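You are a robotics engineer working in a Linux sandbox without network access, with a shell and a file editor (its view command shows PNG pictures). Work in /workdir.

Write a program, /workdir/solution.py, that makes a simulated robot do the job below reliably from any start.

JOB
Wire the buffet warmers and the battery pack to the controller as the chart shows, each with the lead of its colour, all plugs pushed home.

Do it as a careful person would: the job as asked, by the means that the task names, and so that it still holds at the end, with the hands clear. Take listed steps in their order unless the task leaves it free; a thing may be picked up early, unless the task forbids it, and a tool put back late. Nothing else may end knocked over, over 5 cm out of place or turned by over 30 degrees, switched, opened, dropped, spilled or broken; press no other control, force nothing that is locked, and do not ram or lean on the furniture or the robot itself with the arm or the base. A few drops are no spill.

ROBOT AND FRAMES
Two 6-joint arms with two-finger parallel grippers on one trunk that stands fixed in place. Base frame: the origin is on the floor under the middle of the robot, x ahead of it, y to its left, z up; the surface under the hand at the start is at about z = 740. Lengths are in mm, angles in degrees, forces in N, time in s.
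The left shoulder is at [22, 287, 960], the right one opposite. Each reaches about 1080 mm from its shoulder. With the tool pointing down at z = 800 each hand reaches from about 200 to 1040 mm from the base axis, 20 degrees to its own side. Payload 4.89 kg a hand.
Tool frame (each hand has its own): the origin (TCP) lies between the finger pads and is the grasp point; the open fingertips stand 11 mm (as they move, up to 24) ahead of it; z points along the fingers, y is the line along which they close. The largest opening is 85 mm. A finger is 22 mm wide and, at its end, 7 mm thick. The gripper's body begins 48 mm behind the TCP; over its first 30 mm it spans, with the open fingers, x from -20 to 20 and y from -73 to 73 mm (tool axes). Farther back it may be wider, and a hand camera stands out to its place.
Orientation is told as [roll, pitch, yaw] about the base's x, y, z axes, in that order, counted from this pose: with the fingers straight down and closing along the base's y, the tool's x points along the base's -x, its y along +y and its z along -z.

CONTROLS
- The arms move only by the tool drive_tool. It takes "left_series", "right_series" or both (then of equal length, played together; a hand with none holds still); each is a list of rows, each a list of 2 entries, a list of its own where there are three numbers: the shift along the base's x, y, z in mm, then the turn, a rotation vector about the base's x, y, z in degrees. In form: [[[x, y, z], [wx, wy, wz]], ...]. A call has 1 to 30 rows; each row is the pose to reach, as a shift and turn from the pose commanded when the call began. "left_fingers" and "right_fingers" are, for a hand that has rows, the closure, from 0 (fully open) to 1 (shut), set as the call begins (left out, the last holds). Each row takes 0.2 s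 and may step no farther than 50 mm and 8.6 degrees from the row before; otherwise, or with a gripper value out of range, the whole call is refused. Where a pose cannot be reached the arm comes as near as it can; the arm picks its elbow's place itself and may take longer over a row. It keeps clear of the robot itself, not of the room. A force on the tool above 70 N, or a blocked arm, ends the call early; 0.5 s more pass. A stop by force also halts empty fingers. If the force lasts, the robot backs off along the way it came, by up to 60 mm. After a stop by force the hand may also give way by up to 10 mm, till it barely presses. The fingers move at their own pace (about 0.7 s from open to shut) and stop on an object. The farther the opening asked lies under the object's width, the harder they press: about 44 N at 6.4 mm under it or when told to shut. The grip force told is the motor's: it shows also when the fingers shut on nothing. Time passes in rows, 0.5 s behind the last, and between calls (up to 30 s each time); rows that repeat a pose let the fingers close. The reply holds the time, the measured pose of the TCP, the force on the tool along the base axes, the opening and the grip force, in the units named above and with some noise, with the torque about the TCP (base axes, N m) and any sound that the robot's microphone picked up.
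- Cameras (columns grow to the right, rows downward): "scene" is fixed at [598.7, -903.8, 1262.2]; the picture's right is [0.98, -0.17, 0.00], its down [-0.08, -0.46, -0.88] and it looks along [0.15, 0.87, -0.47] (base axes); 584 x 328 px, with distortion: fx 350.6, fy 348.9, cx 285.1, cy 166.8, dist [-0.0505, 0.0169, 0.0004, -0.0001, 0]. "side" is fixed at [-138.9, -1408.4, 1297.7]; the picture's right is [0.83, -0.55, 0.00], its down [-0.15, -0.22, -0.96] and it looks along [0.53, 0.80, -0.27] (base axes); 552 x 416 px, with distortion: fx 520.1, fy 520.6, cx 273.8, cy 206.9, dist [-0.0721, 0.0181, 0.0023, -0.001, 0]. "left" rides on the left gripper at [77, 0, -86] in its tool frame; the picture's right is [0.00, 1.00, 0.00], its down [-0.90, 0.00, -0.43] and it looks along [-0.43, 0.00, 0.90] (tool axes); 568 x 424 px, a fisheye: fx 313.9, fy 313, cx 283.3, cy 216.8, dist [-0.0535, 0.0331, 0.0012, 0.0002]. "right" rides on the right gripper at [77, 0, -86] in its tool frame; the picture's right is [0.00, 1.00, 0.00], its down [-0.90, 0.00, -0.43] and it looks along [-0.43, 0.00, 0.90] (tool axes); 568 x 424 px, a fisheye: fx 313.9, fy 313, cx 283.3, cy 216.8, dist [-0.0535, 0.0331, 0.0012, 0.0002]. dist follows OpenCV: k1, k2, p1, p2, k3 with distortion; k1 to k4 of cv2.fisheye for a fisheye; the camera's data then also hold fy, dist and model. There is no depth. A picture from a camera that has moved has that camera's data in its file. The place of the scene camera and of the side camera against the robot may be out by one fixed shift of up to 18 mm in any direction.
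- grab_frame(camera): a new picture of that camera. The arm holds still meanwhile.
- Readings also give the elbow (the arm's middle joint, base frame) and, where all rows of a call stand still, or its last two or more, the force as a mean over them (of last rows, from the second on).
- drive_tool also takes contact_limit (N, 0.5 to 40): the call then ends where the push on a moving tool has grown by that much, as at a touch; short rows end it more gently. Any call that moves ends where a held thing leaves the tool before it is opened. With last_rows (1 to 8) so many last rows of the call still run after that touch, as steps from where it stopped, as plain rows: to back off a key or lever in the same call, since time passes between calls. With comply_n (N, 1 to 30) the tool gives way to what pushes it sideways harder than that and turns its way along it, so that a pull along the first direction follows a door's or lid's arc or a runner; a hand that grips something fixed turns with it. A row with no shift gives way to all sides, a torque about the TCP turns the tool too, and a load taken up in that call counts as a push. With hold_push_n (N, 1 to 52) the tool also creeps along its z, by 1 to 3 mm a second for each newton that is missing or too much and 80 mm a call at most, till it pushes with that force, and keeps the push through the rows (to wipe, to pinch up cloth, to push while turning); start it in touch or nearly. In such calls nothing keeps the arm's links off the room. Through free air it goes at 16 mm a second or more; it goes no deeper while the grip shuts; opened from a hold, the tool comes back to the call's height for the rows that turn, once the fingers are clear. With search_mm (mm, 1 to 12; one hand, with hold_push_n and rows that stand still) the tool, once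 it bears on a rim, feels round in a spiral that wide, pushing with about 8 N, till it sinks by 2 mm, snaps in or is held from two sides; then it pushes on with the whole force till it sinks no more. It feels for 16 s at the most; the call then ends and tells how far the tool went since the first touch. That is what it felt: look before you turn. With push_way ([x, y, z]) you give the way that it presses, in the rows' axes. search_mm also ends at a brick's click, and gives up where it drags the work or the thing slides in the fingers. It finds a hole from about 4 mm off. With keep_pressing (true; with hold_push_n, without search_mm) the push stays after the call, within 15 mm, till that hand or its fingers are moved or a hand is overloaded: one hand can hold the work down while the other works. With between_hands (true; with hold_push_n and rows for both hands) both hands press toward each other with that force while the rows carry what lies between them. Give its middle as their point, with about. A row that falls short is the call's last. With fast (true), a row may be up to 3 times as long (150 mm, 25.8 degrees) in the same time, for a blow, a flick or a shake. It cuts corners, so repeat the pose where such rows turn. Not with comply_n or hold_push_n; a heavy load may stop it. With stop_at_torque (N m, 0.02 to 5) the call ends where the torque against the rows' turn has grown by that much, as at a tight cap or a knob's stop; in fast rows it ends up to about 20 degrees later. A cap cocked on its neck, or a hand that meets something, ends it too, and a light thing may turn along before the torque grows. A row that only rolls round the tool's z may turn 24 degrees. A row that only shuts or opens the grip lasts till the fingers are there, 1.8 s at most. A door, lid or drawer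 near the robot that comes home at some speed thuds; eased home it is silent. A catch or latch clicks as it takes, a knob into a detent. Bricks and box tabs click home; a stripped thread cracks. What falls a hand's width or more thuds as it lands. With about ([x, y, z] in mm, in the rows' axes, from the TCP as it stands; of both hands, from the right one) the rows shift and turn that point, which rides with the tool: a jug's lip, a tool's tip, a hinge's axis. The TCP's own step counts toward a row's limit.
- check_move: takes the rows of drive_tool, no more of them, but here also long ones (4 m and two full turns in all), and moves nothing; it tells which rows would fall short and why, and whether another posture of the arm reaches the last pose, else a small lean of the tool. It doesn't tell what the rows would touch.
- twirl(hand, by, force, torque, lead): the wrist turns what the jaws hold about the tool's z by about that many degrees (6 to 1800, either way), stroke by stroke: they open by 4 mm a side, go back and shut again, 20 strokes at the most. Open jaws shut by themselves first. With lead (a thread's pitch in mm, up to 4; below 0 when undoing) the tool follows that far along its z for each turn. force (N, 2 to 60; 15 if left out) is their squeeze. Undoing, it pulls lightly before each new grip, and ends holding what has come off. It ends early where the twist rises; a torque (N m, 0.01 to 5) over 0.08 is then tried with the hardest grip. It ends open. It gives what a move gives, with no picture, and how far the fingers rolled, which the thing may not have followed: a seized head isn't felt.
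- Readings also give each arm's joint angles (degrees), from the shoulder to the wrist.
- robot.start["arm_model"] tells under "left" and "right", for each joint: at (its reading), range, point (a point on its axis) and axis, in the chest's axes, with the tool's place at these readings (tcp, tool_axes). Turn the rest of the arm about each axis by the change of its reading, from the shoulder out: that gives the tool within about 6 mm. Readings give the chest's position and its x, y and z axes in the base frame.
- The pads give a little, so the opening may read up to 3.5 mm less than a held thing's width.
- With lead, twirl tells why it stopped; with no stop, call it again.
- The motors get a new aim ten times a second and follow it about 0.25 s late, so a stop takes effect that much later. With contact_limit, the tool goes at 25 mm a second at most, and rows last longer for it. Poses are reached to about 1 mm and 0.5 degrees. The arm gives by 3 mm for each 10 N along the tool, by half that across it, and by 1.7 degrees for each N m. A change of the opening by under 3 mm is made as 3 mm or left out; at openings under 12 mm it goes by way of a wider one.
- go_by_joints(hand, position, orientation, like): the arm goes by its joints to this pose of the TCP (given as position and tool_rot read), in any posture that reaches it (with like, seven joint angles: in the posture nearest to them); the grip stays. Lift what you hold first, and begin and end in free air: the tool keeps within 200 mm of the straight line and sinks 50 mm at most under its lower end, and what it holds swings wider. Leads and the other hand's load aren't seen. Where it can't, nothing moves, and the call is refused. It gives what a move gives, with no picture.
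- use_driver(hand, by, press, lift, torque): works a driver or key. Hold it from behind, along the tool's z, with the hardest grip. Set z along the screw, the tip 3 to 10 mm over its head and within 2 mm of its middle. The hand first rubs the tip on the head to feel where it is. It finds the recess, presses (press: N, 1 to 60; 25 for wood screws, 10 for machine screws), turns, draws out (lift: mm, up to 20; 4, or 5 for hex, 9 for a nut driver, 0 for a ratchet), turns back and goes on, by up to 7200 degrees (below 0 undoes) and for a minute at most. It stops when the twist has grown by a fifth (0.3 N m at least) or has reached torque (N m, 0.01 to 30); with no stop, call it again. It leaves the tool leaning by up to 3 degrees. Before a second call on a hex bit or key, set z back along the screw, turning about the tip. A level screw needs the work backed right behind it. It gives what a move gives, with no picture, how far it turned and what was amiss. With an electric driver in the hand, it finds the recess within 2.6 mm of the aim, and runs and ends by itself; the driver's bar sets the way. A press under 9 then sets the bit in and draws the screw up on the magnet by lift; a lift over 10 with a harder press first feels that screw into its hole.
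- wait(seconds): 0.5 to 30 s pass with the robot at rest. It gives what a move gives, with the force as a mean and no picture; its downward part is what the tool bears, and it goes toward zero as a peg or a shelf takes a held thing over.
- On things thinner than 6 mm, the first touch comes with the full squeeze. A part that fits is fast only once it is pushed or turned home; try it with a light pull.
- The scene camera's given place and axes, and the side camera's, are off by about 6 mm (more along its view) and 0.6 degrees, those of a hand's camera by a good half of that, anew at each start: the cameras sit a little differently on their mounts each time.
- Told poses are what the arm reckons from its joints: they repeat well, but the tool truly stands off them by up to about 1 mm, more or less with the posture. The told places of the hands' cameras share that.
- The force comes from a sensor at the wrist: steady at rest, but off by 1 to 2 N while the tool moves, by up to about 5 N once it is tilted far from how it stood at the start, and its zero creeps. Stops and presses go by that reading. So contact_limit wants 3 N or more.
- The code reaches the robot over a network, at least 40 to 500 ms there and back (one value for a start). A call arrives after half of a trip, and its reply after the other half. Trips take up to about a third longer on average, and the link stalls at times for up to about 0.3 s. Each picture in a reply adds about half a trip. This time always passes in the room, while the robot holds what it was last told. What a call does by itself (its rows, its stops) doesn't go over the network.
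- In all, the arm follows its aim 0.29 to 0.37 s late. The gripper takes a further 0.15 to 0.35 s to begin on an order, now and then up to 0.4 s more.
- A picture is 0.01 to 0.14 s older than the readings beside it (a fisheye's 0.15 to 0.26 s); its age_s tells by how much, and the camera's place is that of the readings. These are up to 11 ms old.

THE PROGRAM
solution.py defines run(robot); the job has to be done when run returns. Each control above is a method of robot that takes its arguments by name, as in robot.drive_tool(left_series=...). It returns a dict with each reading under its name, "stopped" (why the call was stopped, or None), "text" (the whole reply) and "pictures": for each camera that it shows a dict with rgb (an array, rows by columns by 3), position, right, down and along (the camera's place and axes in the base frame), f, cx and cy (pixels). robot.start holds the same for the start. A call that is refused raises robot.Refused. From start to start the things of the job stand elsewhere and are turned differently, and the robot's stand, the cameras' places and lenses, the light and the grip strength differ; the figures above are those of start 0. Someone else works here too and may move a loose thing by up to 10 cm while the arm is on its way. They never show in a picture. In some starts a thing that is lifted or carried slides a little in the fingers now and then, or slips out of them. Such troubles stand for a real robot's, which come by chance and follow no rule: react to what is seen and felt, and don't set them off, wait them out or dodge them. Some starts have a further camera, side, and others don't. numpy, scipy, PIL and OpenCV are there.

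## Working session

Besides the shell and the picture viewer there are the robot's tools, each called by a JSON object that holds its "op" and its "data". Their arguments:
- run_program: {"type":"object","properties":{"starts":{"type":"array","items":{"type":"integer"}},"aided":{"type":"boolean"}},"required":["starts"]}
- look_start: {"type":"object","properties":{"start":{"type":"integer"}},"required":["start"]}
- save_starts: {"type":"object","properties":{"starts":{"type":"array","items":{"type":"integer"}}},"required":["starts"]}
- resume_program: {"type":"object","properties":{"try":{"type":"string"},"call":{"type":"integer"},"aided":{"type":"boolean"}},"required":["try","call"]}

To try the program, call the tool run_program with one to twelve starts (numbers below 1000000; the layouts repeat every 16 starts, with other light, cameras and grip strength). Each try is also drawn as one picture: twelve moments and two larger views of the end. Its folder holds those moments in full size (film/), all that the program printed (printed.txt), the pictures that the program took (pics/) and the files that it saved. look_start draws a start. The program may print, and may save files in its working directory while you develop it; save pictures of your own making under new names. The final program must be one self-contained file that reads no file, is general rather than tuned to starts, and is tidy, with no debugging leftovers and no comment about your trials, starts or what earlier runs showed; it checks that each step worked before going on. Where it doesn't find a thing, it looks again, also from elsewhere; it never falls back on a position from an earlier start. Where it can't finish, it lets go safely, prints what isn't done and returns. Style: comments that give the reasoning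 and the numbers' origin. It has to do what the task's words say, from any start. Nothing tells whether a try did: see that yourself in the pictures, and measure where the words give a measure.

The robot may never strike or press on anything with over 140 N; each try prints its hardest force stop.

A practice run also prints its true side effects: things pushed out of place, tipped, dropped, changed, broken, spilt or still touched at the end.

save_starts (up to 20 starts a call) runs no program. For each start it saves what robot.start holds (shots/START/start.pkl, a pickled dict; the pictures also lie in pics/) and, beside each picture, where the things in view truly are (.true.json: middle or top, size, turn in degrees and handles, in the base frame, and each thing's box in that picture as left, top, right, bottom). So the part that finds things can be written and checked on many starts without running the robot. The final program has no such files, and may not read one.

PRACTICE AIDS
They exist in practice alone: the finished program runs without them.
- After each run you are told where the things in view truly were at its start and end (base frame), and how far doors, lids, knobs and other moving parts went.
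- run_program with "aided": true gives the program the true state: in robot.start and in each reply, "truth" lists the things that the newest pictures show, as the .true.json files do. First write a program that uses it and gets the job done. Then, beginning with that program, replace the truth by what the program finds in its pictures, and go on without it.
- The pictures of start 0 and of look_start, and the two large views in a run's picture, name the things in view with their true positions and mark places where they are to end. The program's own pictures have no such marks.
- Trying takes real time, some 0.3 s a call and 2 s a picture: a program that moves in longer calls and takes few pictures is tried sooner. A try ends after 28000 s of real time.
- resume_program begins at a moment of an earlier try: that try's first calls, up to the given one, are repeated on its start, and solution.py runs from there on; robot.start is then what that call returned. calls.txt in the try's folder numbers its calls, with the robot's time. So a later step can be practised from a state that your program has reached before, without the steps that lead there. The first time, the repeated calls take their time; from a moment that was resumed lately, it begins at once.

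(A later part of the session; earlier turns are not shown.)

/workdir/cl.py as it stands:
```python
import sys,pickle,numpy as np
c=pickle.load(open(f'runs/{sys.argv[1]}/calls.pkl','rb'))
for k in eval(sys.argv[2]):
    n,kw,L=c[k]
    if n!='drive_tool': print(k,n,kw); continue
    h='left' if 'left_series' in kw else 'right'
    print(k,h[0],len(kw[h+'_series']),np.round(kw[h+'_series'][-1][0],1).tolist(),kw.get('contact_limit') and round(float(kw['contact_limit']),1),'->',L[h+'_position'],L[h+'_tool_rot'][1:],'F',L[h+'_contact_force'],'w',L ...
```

{"op": "run_program", "data": {"starts": [63,65,70,77,78,85,88,98,99,112,1001,20011]}}

```text
start 63: the program ran to its end; ended at 1319 s after 496 calls; force stops 0; side effects: none; picture: runs/024_start63/film.png
truly, at the start (base frame, mm): red lead middle [677.0, -366.0, 743.0]; red plug middle [689.0, -221.0, 747.0], turned 69.0 degrees; red plug middle [730.0, -230.0, 747.0], turned 102.0 degrees; blue lead middle [719.0, 297.0, 743.0]; blue plug middle [667.0, 162.0, 747.0], turned 64.0 degrees; blue plug middle [708.0, 152.0, 747.0], turned 68.0 degrees; yellow lead middle [801.0, 235.0, 743.0]; yellow plug middle [767.0, 77.0, 747.0], turned 60.0 degrees; yellow plug middle [807.0, 66.0, 747.0], turned 89.0 degrees; green lead middle [736.0, -129.0, 743.0]; green plug middle [795.0, -41.0, 747.0], turned 122.0 degrees; green plug middle [833.0, -58.0, 747.0], turned 10.0 degrees; white lead middle [808.0, -298.0, 743.0]; white plug middle [767.0, -135.0, 747.0], turned 137.0 degrees; white plug middle [809.0, -130.0, 747.0], turned 109.0 degrees; milk warmer middle [926.0, 246.0, 781.0], turned -84.0 degrees
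truly, at the end (base frame, mm): red lead middle [772.0, 206.0, 786.0]; red plug middle [850.0, 384.0, 782.0], turned -128.0 degrees; red plug middle [886.0, 75.0, 782.0], turned 9.0 degrees; blue lead middle [733.0, 163.0, 766.0]; blue plug middle [886.0, 120.0, 782.0], turned 155.0 degrees; blue plug middle [851.0, 239.0, 782.0], turned -164.0 degrees; yellow lead middle [743.0, -121.0, 774.0]; yellow plug middle [850.0, -321.0, 782.0], turned 85.0 degrees; yellow plug middle [885.0, 30.0, 781.0], turned 90.0 degrees; green lead middle [853.0, -74.0, 775.0]; green plug middle [852.0, -183.0, 782.0], turned 35.0 degrees; green plug middle [886.0, -15.0, 782.0], turned -89.0 degrees; white lead middle [745.0, -238.0, 758.0]; white plug middle [860.0, -443.0, 782.0], turned 48.0 degrees; white plug middle [886.0, -60.0, 782.0], turned -143.0 degrees
green lead: the hand was held up on its way
green lead: the fingers met something on their way down
green lead: the jaws closed on 19.5 mm
green lead: the jaws closed on 18.8 mm
green lead: the jaws closed on 19.1 mm

start 65: the program ran to its end; ended at 1170 s after 458 calls; force stops 0; side effects: none; picture: runs/024_start65/film.png
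truly, at the start (base frame, mm): red lead middle [636.0, -410.0, 743.0]; red plug middle [649.0, -265.0, 747.0], turned 70.0 degrees; red plug middle [690.0, -275.0, 747.0], turned 101.0 degrees; blue lead middle [647.0, 325.0, 743.0]; blue plug middle [642.0, 180.0, 747.0], turned 81.0 degrees; blue plug middle [683.0, 184.0, 747.0], turned 92.0 degrees; yellow lead middle [726.0, 120.0, 743.0]; yellow plug middle [713.0, -47.0, 747.0], turned 82.0 degrees; yellow plug middle [755.0, -45.0, 747.0], turned 121.0 degrees; green lead middle [678.0, -76.0, 745.0]; green plug middle [699.0, 25.0, 747.0], turned 164.0 degrees; green plug middle [741.0, 24.0, 747.0], turned -118.0 degrees; white lead middle [776.0, -323.0, 743.0]; white plug middle [740.0, -173.0, 747.0], turned 151.0 degrees; white plug middle [777.0, -153.0, 747.0], turned 107.0 degrees; battery pack middle [885.0, -496.0, 791.0], turned -85.0 degrees
truly, at the end (base frame, mm): red lead middle [707.0, 172.0, 762.0]; red plug middle [809.0, 27.0, 782.0], turned 58.0 degrees; red plug middle [794.0, 335.0, 782.0], turned -50.0 degrees; blue lead middle [682.0, 138.0, 757.0]; blue plug middle [814.0, 185.0, 782.0], turned 176.0 degrees; blue plug middle [811.0, 71.0, 782.0], turned 120.0 degrees; yellow lead middle [690.0, -201.0, 758.0]; yellow plug middle [806.0, -19.0, 782.0], turned 55.0 degrees; yellow plug middle [835.0, -375.0, 782.0], turned -104.0 degrees; green lead middle [732.0, -137.0, 766.0]; green plug middle [835.0, -228.0, 782.0], turned -132.0 degrees; green plug middle [803.0, -64.0, 781.0], turned 12.0 degrees; white lead middle [710.0, -286.0, 762.0]; white plug middle [801.0, -109.0, 782.0], turned -165.0 degrees; white plug middle [833.0, -499.0, 782.0], turned -169.0 degrees
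green lead: the hand was held up on its way
green lead: the jaws closed on 7.5 mm

start 70: the program ran to its end; ended at 837 s after 361 calls; force stops 0; side effects: none; picture: runs/024_start70/film.png
truly, at the start (base frame, mm): red lead middle [733.0, -449.0, 743.0]; red plug middle [682.0, -314.0, 747.0], turned 36.0 degrees; red plug middle [726.0, -304.0, 747.0], turned 72.0 degrees; blue lead middle [765.0, 205.0, 743.0]; blue plug middle [702.0, 74.0, 747.0], turned 68.0 degrees; blue plug middle [740.0, 63.0, 747.0], turned -104.0 degrees; yellow lead middle [744.0, 59.0, 743.0]; yellow plug middle [758.0, -107.0, 747.0], turned -171.0 degrees; yellow plug middle [799.0, -99.0, 747.0], turned 129.0 degrees; green lead middle [700.0, -224.0, 743.0]; green plug middle [664.0, -122.0, 747.0], turned 54.0 degrees; green plug middle [706.0, -122.0, 747.0], turned -26.0 degrees; white lead middle [760.0, -418.0, 744.0]; white plug middle [809.0, -259.0, 747.0], turned -36.0 degrees; white plug middle [848.0, -274.0, 747.0], turned 56.0 degrees
truly, at the end (base frame, mm): red lead middle [779.0, 125.0, 763.0]; red plug middle [885.0, -25.0, 781.0], turned 9.0 degrees; red plug middle [858.0, 288.0, 782.0], turned 34.0 degrees; blue lead middle [749.0, 71.0, 760.0]; blue plug middle [875.0, 126.0, 782.0], turned -86.0 degrees; blue plug middle [884.0, 20.0, 782.0], turned -134.0 degrees; yellow lead middle [767.0, -246.0, 759.0]; yellow plug middle [864.0, -431.0, 782.0], turned -86.0 degrees; yellow plug middle [886.0, -70.0, 782.0], turned 21.0 degrees; green lead middle [784.0, -201.0, 758.0]; green plug middle [886.0, -115.0, 782.0], turned -11.0 degrees; green plug middle [885.0, -277.0, 782.0], turned 160.0 degrees; white lead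 middle [780.0, -356.0, 764.0]; white plug middle [885.0, -550.0, 782.0], turned 20.0 degrees; white plug middle [885.0, -161.0, 782.0], turned 61.0 degrees

start 77: the program ran to its end; ended at 1168 s after 401 calls; force stops 0; side effects: none; picture: runs/024_start77/film.png
truly, at the start (base frame, mm): red lead middle [575.0, -396.0, 734.0]; red plug middle [645.0, -270.0, 748.0], turned -127.0 degrees; red plug middle [678.0, -296.0, 747.0], turned -52.0 degrees; blue lead middle [682.0, 360.0, 744.0]; blue plug middle [666.0, 216.0, 747.0], turned -105.0 degrees; blue plug middle [696.0, 217.0, 751.0], turned 24.0 degrees; yellow lead middle [713.0, 217.0, 743.0]; yellow plug middle [765.0, 59.0, 747.0], turned 84.0 degrees; yellow plug middle [803.0, 76.0, 747.0], turned 126.0 degrees; green lead middle [591.0, -102.0, 742.0]; green plug middle [619.0, 12.0, 747.0], turned -112.0 degrees; green plug middle [657.0, -5.0, 747.0], turned -22.0 degrees; white lead middle [666.0, -211.0, 743.0]; white plug middle [720.0, -52.0, 747.0], turned 84.0 degrees; white plug middle [758.0, -71.0, 747.0], turned 72.0 degrees; egg warmer middle [842.0, -361.0, 781.0], turned -92.0 degrees
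truly, at the end (base frame, mm): red lead middle [717.0, 169.0, 778.0]; red plug middle [802.0, 333.0, 782.0], turned 32.0 degrees; red plug middle [835.0, 25.0, 782.0], turned 175.0 degrees; blue lead middle [698.0, 137.0, 774.0]; blue plug middle [835.0, 188.0, 781.0], turned -90.0 degrees; blue plug middle [835.0, 70.0, 782.0], turned -58.0 degrees; yellow lead middle [723.0, -189.0, 774.0]; yellow plug middle [771.0, -358.0, 783.0], turned 88.0 degrees; yellow plug middle [836.0, -20.0, 782.0], turned -90.0 degrees; green lead middle [724.0, -147.0, 758.0]; green plug middle [836.0, -65.0, 782.0], turned 21.0 degrees; green plug middle [824.0, -229.0, 782.0], turned 21.0 degrees; white lead middle [681.0, -295.0, 771.0]; white plug middle [836.0, -110.0, 782.0], turned -13.0 degrees; white plug middle [775.0, -502.0, 782.0], turned 102.0 degrees; battery pack middle [850.0, -495.0, 791.0], turned -85.0 degrees

start 78: the program ran to its end; ended at 1060 s after 391 calls; force stops 0; side effects: none; picture: runs/024_start78/film.png
truly, at the start (base frame, mm): red lead middle [675.0, -292.0, 744.0]; red plug middle [705.0, -144.0, 747.0], turned 48.0 degrees; red plug middle [718.0, -165.0, 747.0], turned -83.0 degrees; blue lead middle [762.0, 418.0, 743.0]; blue plug middle [754.0, 273.0, 747.0], turned 80.0 degrees; blue plug middle [795.0, 276.0, 747.0], turned 91.0 degrees; yellow lead middle [754.0, 185.0, 743.0]; yellow plug middle [756.0, 18.0, 747.0], turned 97.0 degrees; yellow plug middle [797.0, 24.0, 747.0], turned 126.0 degrees; green lead middle [735.0, 15.0, 745.0]; green plug middle [730.0, 111.0, 747.0], turned 86.0 degrees; green plug middle [769.0, 128.0, 747.0], turned -141.0 degrees; white lead middle [750.0, -239.0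, 743.0]; white plug middle [804.0, -86.0, 747.0], turned -171.0 degrees; white plug middle [844.0, -97.0, 747.0], turned 65.0 degrees; coffee warmer middle [925.0, 438.0, 781.0], turned -86.0 degrees
truly, at the end (base frame, mm): red lead middle [758.0, 276.0, 756.0]; red plug middle [886.0, 125.0, 782.0], turned 70.0 degrees; red plug middle [859.0, 434.0, 781.0], turned -167.0 degrees; blue lead middle [750.0, 232.0, 770.0]; blue plug middle [886.0, 287.0, 782.0], turned -90.0 degrees; blue plug middle [886.0, 170.0, 782.0], turned -124.0 degrees; yellow lead middle [764.0, -97.0, 758.0]; yellow plug middle [886.0, 79.0, 782.0], turned 126.0 degrees; yellow plug middle [862.0, -274.0, 782.0], turned -172.0 degrees; green lead middle [783.0, -46.0, 759.0]; green plug middle [886.0, -128.0, 782.0], turned -167.0 degrees; green plug middle [886.0, 35.0, 782.0], turned -76.0 degrees; white lead middle [748.0, -205.0, 758.0]; white plug middle [886.0, -10.0, 782.0], turned 33.0 degrees; white plug middle [866.0, -402.0, 782.0], turned 63.0 degrees

start 85: the program ran to its end; ended at 2491 s after 978 calls; force stops 0; side effects: wm eggs tipped; wm eggs was pushed out of place; picture: runs/024_start85/film.png
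truly, at the start (base frame, mm): red lead middle [737.0, -380.0, 743.0]; red plug middle [657.0, -260.0, 747.0], turned 95.0 degrees; red plug middle [695.0, -242.0, 747.0], turned 136.0 degrees; blue lead middle [621.0, 316.0, 743.0]; blue plug middle [645.0, 172.0, 747.0], turned -135.0 degrees; blue plug middle [684.0, 185.0, 747.0], turned -72.0 degrees; yellow lead middle [717.0, 116.0, 743.0]; yellow plug middle [744.0, -49.0, 747.0], turned -59.0 degrees; yellow plug middle [785.0, -37.0, 747.0], turned -74.0 degrees; green lead middle [656.0, -189.0, 743.0]; green plug middle [651.0, -91.0, 747.0], turned 127.0 degrees; green plug middle [691.0, -104.0, 747.0], turned -39.0 degrees; white lead middle [828.0, -245.0, 787.0]; white plug middle [775.0, -118.0, 747.0], turned 6.0 degrees; white plug middle [815.0, -106.0, 747.0], turned 138.0 degrees
truly, at the end (base frame, mm): red lead middle [721.0, 140.0, 766.0]; red plug middle [793.0, -33.0, 782.0], turned 92.0 degrees; red plug middle [807.0, 324.0, 781.0], turned 18.0 degrees; blue lead middle [671.0, 88.0, 756.0]; blue plug middle [780.0, 9.0, 782.0], turned -171.0 degrees; blue plug middle [828.0, 180.0, 781.0], turned -177.0 degrees; yellow lead middle [715.0, -231.0, 764.0]; yellow plug middle [806.0, -78.0, 781.0], turned 10.0 degrees; yellow plug middle [698.0, -281.0, 752.0], turned -174.0 degrees; green lead middle [703.0, -154.0, 784.0]; green plug middle [818.0, -121.0, 781.0], turned -22.0 degrees; green plug middle [789.0, -242.0, 780.0], turned -16.0 degrees; white lead middle [750.0, -393.0, 785.0]; white plug middle [830.0, -165.0, 782.0], turned -170.0 degrees; white plug middle [807.0, -509.0, 782.0], turned 75.0 degrees; egg warmer middle [735.0, -467.0, 800.0], turned -121.0 degrees
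white lead: the hand was held up on its way
white lead: the hand was held up on its way
yellow lead: the hand was held up on its way
yellow lead: the socket doesn't show
yellow lead: the fingers met something on their way down
yellow lead: the fingers met something on their way down
yellow lead: the plug no longer lies where it was seen
yellow lead: the fingers met something on their way down
yellow lead: the plug no longer lies where it was seen
yellow lead: the plug no longer lies where it was seen
yellow lead: the socket doesn't show
yellow lead: the socket doesn't show
yellow lead: the socket doesn't show
yellow lead: the socket doesn't show
Not done: the yellow plug in the warmer.
Not sure: 1 of the plugs were not heard to snap home.

start 88: the program ran to its end; ended at 1413 s after 535 calls; force stops 0; side effects: none; picture: runs/024_start88/film.png
truly, at the start (base frame, mm): red lead middle [724.0, -395.0, 743.0]; red plug middle [705.0, -251.0, 747.0], turned 95.0 degrees; red plug middle [747.0, -251.0, 747.0], turned 114.0 degrees; blue lead middle [662.0, 299.0, 743.0]; blue plug middle [644.0, 154.0, 747.0], turned 78.0 degrees; blue plug middle [686.0, 155.0, 747.0], turned 82.0 degrees; yellow lead middle [791.0, 162.0, 743.0]; yellow plug middle [748.0, 16.0, 747.0], turned 2.0 degrees; yellow plug middle [784.0, -7.0, 747.0], turned 79.0 degrees; green lead middle [667.0, -83.0, 743.0]; green plug middle [622.0, 24.0, 747.0], turned 122.0 degrees; green plug middle [662.0, 36.0, 747.0], turned 110.0 degrees; white lead middle [682.0, -259.0, 744.0]; white plug middle [716.0, -97.0, 747.0], turned -108.0 degrees; white plug middle [756.0, -110.0, 747.0], turned 74.0 degrees; egg warmer middle [883.0, -338.0, 781.0], turned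 -88.0 degrees
truly, at the end (base frame, mm): red lead middle [748.0, 198.0, 777.0]; red plug middle [832.0, 387.0, 782.0], turned -90.0 degrees; red plug middle [835.0, 72.0, 782.0], turned 61.0 degrees; blue lead middle [693.0, 145.0, 758.0]; blue plug middle [806.0, 232.0, 782.0], turned -157.0 degrees; blue plug middle [835.0, 117.0, 782.0], turned -177.0 degrees; yellow lead middle [745.0, -191.0, 769.0]; yellow plug middle [809.0, -341.0, 782.0], turned -20.0 degrees; yellow plug middle [835.0, 27.0, 782.0], turned 23.0 degrees; green lead middle [728.0, -99.0, 791.0]; green plug middle [820.0, -185.0, 782.0], turned 73.0 degrees; green plug middle [835.0, -18.0, 781.0], turned 91.0 degrees; white lead middle [718.0, -272.0, 775.0]; white plug middle [835.0, -63.0, 782.0], turned -109.0 degrees; white plug middle [834.0, -450.0, 782.0], turned 32.0 degrees
yellow lead: the jaws closed on 20.3 mm
yellow lead: the jaws closed on 19.6 mm

start 98: the program ran to its end; ended at 1796 s after 604 calls; force stops 0; side effects: none; picture: runs/024_start98/film.png
truly, at the start (base frame, mm): red lead middle [748.0, -345.0, 743.0]; red plug middle [702.0, -215.0, 747.0], turned 155.0 degrees; red plug middle [740.0, -198.0, 747.0], turned 112.0 degrees; blue lead middle [623.0, 350.0, 735.0]; blue plug middle [669.0, 214.0, 747.0], turned -119.0 degrees; blue plug middle [707.0, 233.0, 747.0], turned -145.0 degrees; yellow lead middle [769.0, 190.0, 742.0]; yellow plug middle [770.0, 20.0, 747.0], turned 160.0 degrees; yellow plug middle [807.0, 39.0, 747.0], turned 123.0 degrees; green lead middle [731.0, 20.0, 747.0]; green plug middle [773.0, 127.0, 747.0], turned -124.0 degrees; green plug middle [811.0, 108.0, 747.0], turned -119.0 degrees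; white lead middle [818.0, -290.0, 743.0]; white plug middle [807.0, -133.0, 747.0], turned 118.0 degrees; white plug middle [848.0, -122.0, 747.0], turned 84.0 degrees
truly, at the end (base frame, mm): red lead middle [752.0, 254.0, 775.0]; red plug middle [840.0, 422.0, 782.0], turned -141.0 degrees; red plug middle [886.0, 125.0, 782.0], turned -58.0 degrees; blue lead middle [755.0, 223.0, 757.0]; blue plug middle [886.0, 288.0, 781.0], turned -167.0 degrees; blue plug middle [885.0, 171.0, 782.0], turned -160.0 degrees; yellow lead middle [727.0, -98.0, 748.0]; yellow plug middle [845.0, -277.0, 781.0], turned -177.0 degrees; yellow plug middle [874.0, 80.0, 747.0], turned 2.0 degrees; green lead middle [786.0, -31.0, 775.0]; green plug middle [886.0, -128.0, 782.0], turned -90.0 degrees; green plug middle [885.0, 35.0, 782.0], turned -68.0 degrees; white lead middle [767.0, -220.0, 758.0]; white plug middle [880.0, -432.0, 782.0], turned -97.0 degrees; white plug middle [885.0, -10.0, 781.0], turned 98.0 degrees
white lead: the hand was held up on its way
white lead: the hand was held up on its way
Not sure: 2 of the plugs were not heard to snap home.

start 99: the program ran to its end; ended at 1021 s after 373 calls; force stops 0; side effects: none; picture: runs/024_start99/film.png
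truly, at the start (base frame, mm): red lead middle [721.0, -372.0, 743.0]; red plug middle [658.0, -242.0, 747.0], turned 101.0 degrees; red plug middle [698.0, -229.0, 747.0], turned 132.0 degrees; blue lead middle [655.0, 337.0, 743.0]; blue plug middle [628.0, 194.0, 747.0], turned 1.0 degrees; blue plug middle [670.0, 192.0, 747.0], turned 78.0 degrees; yellow lead middle [730.0, 311.0, 743.0]; yellow plug middle [732.0, 143.0, 747.0], turned 99.0 degrees; yellow plug middle [773.0, 150.0, 747.0], turned 166.0 degrees; green lead middle [619.0, -139.0, 743.0]; green plug middle [623.0, -21.0, 747.0], turned 161.0 degrees; green plug middle [664.0, -30.0, 747.0], turned 75.0 degrees; white lead middle [651.0, -134.0, 745.0]; white plug middle [707.0, 21.0, 747.0], turned -179.0 degrees; white plug middle [745.0, 4.0, 747.0], turned 62.0 degrees; coffee warmer middle [881.0, 385.0, 781.0], turned -87.0 degrees
truly, at the end (base frame, mm): red lead middle [705.0, 215.0, 778.0]; red plug middle [806.0, 380.0, 782.0], turned -87.0 degrees; red plug middle [829.0, 75.0, 782.0], turned -40.0 degrees; blue lead middle [689.0, 164.0, 757.0]; blue plug middle [827.0, 120.0, 782.0], turned 175.0 degrees; blue plug middle [829.0, 227.0, 782.0], turned -165.0 degrees; yellow lead middle [693.0, -145.0, 760.0]; yellow plug middle [831.0, -325.0, 781.0], turned 171.0 degrees; yellow plug middle [831.0, 30.0, 782.0], turned 160.0 degrees; green lead middle [714.0, -87.0, 768.0]; green plug middle [796.0, -184.0, 782.0], turned 92.0 degrees; green plug middle [833.0, -15.0, 782.0], turned 93.0 degrees; white lead middle [731.0, -248.0, 761.0]; white plug middle [835.0, -451.0, 782.0], turned -33.0 degrees; white plug middle [834.0, -60.0, 781.0], turned 93.0 degrees

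start 112: the program ran to its end; ended at 797 s after 336 calls; force stops 0; side effects: none; picture: runs/024_start112/film.png
truly, at the start (base frame, mm): red lead middle [657.0, -436.0, 743.0]; red plug middle [672.0, -291.0, 747.0], turned 22.0 degrees; red plug middle [712.0, -301.0, 747.0], turned 62.0 degrees; blue lead middle [687.0, 319.0, 743.0]; blue plug middle [707.0, 175.0, 747.0], turned 93.0 degrees; blue plug middle [747.0, 187.0, 747.0], turned 97.0 degrees; yellow lead middle [814.0, 118.0, 743.0]; yellow plug middle [805.0, -49.0, 747.0], turned 82.0 degrees; yellow plug middle [847.0, -46.0, 747.0], turned 122.0 degrees; green lead middle [735.0, -79.0, 743.0]; green plug middle [700.0, 31.0, 747.0], turned 132.0 degrees; green plug middle [741.0, 41.0, 747.0], turned 104.0 degrees; white lead middle [770.0, -287.0, 743.0]; white plug middle [772.0, -118.0, 747.0], turned -128.0 degrees; white plug middle [809.0, -138.0, 747.0], turned 40.0 degrees; battery pack middle [897.0, -487.0, 791.0], turned -79.0 degrees
truly, at the end (base frame, mm): red lead middle [745.0, 155.0, 767.0]; red plug middle [844.0, 324.0, 782.0], turned -74.0 degrees; red plug middle [885.0, 25.0, 782.0], turned 36.0 degrees; blue lead middle [751.0, 139.0, 768.0]; blue plug middle [886.0, 188.0, 782.0], turned -90.0 degrees; blue plug middle [885.0, 70.0, 782.0], turned -136.0 degrees; yellow lead middle [736.0, -175.0, 776.0]; yellow plug middle [844.0, -348.0, 782.0], turned 165.0 degrees; yellow plug middle [886.0, -20.0, 782.0], turned 7.0 degrees; green lead middle [762.0, -135.0, 769.0]; green plug middle [845.0, -217.0, 782.0], turned -90.0 degrees; green plug middle [885.0, -66.0, 782.0], turned -149.0 degrees; white lead middle [774.0, -325.0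, 753.0]; white plug middle [834.0, -500.0, 782.0], turned -3.0 degrees; white plug middle [886.0, -110.0, 782.0], turned 26.0 degrees

start 1001: the program ran to its end; ended at 1059 s after 436 calls; force stops 0; side effects: none; picture: runs/024_start1001/film.png
truly, at the start (base frame, mm): red lead middle [606.0, -317.0, 743.0]; red plug middle [620.0, -173.0, 747.0], turned 20.0 degrees; red plug middle [661.0, -183.0, 747.0], turned 52.0 degrees; blue lead middle [698.0, 327.0, 743.0]; blue plug middle [641.0, 193.0, 747.0], turned 62.0 degrees; blue plug middle [682.0, 183.0, 747.0], turned 67.0 degrees; yellow lead middle [794.0, 207.0, 743.0]; yellow plug middle [764.0, 43.0, 747.0], turned 75.0 degrees; yellow plug middle [806.0, 40.0, 747.0], turned 115.0 degrees; green lead middle [596.0, -121.0, 743.0]; green plug middle [636.0, -10.0, 747.0], turned -119.0 degrees; green plug middle [672.0, -31.0, 747.0], turned -25.0 degrees; white lead middle [758.0, -287.0, 743.0]; white plug middle [736.0, -128.0, 747.0], turned 114.0 degrees; white plug middle [777.0, -118.0, 747.0], turned 99.0 degrees; egg warmer middle [858.0, -315.0, 781.0], turned -105.0 degrees
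truly, at the end (base frame, mm): red lead middle [715.0, 233.0, 766.0]; red plug middle [835.0, 385.0, 782.0], turned -89.0 degrees; red plug middle [834.0, 75.0, 781.0], turned 89.0 degrees; blue lead middle [731.0, 104.0, 777.0]; blue plug middle [835.0, 119.0, 782.0], turned -121.0 degrees; blue plug middle [835.0, 238.0, 782.0], turned 127.0 degrees; yellow lead middle [670.0, -119.0, 774.0]; yellow plug middle [785.0, -296.0, 781.0], turned 155.0 degrees; yellow plug middle [836.0, 30.0, 782.0], turned -164.0 degrees; green lead middle [720.0, -87.0, 767.0]; green plug middle [835.0, -15.0, 781.0], turned 38.0 degrees; green plug middle [820.0, -169.0, 781.0], turned -7.0 degrees; white lead middle [803.0, -236.0, 803.0]; white plug middle [818.0, -441.0, 781.0], turned 82.0 degrees; white plug middle [835.0, -60.0, 782.0], turned -90.0 degrees
red lead: the hand was held up on its way
white lead: the hand was held up on its way

start 20011: the program ran to its end; ended at 1372 s after 517 calls; force stops 0; side effects: none; picture: runs/024_start20011/film.png
truly, at the start (base frame, mm): red lead middle [639.0, -483.0, 741.0]; red plug middle [667.0, -341.0, 747.0], turned -32.0 degrees; red plug middle [707.0, -355.0, 747.0], turned -17.0 degrees; blue lead middle [745.0, 291.0, 743.0]; blue plug middle [696.0, 156.0, 747.0], turned -83.0 degrees; blue plug middle [738.0, 145.0, 747.0], turned -100.0 degrees; yellow lead middle [758.0, 36.0, 743.0]; yellow plug middle [760.0, -131.0, 747.0], turned 83.0 degrees; yellow plug middle [801.0, -125.0, 747.0], turned 118.0 degrees; green lead middle [747.0, -42.0, 746.0]; green plug middle [752.0, 73.0, 747.0], turned -82.0 degrees; green plug middle [794.0, 69.0, 747.0], turned -90.0 degrees;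 white lead middle [801.0, -420.0, 743.0]; white plug middle [778.0, -259.0, 747.0], turned 105.0 degrees; white plug middle [819.0, -251.0, 747.0], turned 98.0 degrees; battery pack middle [923.0, -548.0, 791.0], turned -92.0 degrees
truly, at the end (base frame, mm): red lead middle [767.0, 125.0, 760.0]; red plug middle [885.0, 285.0, 782.0], turned 47.0 degrees; red plug middle [885.0, -25.0, 782.0], turned 38.0 degrees; blue lead middle [763.0, 92.0, 777.0]; blue plug middle [884.0, 138.0, 781.0], turned -90.0 degrees; blue plug middle [885.0, 20.0, 782.0], turned -143.0 degrees; yellow lead middle [749.0, -252.0, 768.0]; yellow plug middle [885.0, -425.0, 782.0], turned -173.0 degrees; yellow plug middle [886.0, -70.0, 782.0], turned 75.0 degrees; green lead middle [763.0, -184.0, 760.0]; green plug middle [886.0, -115.0, 782.0], turned 1.0 degrees; green plug middle [847.0, -282.0, 782.0], turned 18.0 degrees; white lead middle [813.0, -355.0, 773.0]; white plug middle [886.0, -160.0, 782.0], turned -90.0 degrees; white plug middle [885.0, -549.0, 781.0], turned 2.0 degrees
green lead: the hand was held up on its way
green lead: the jaws closed on 19.2 mm
```

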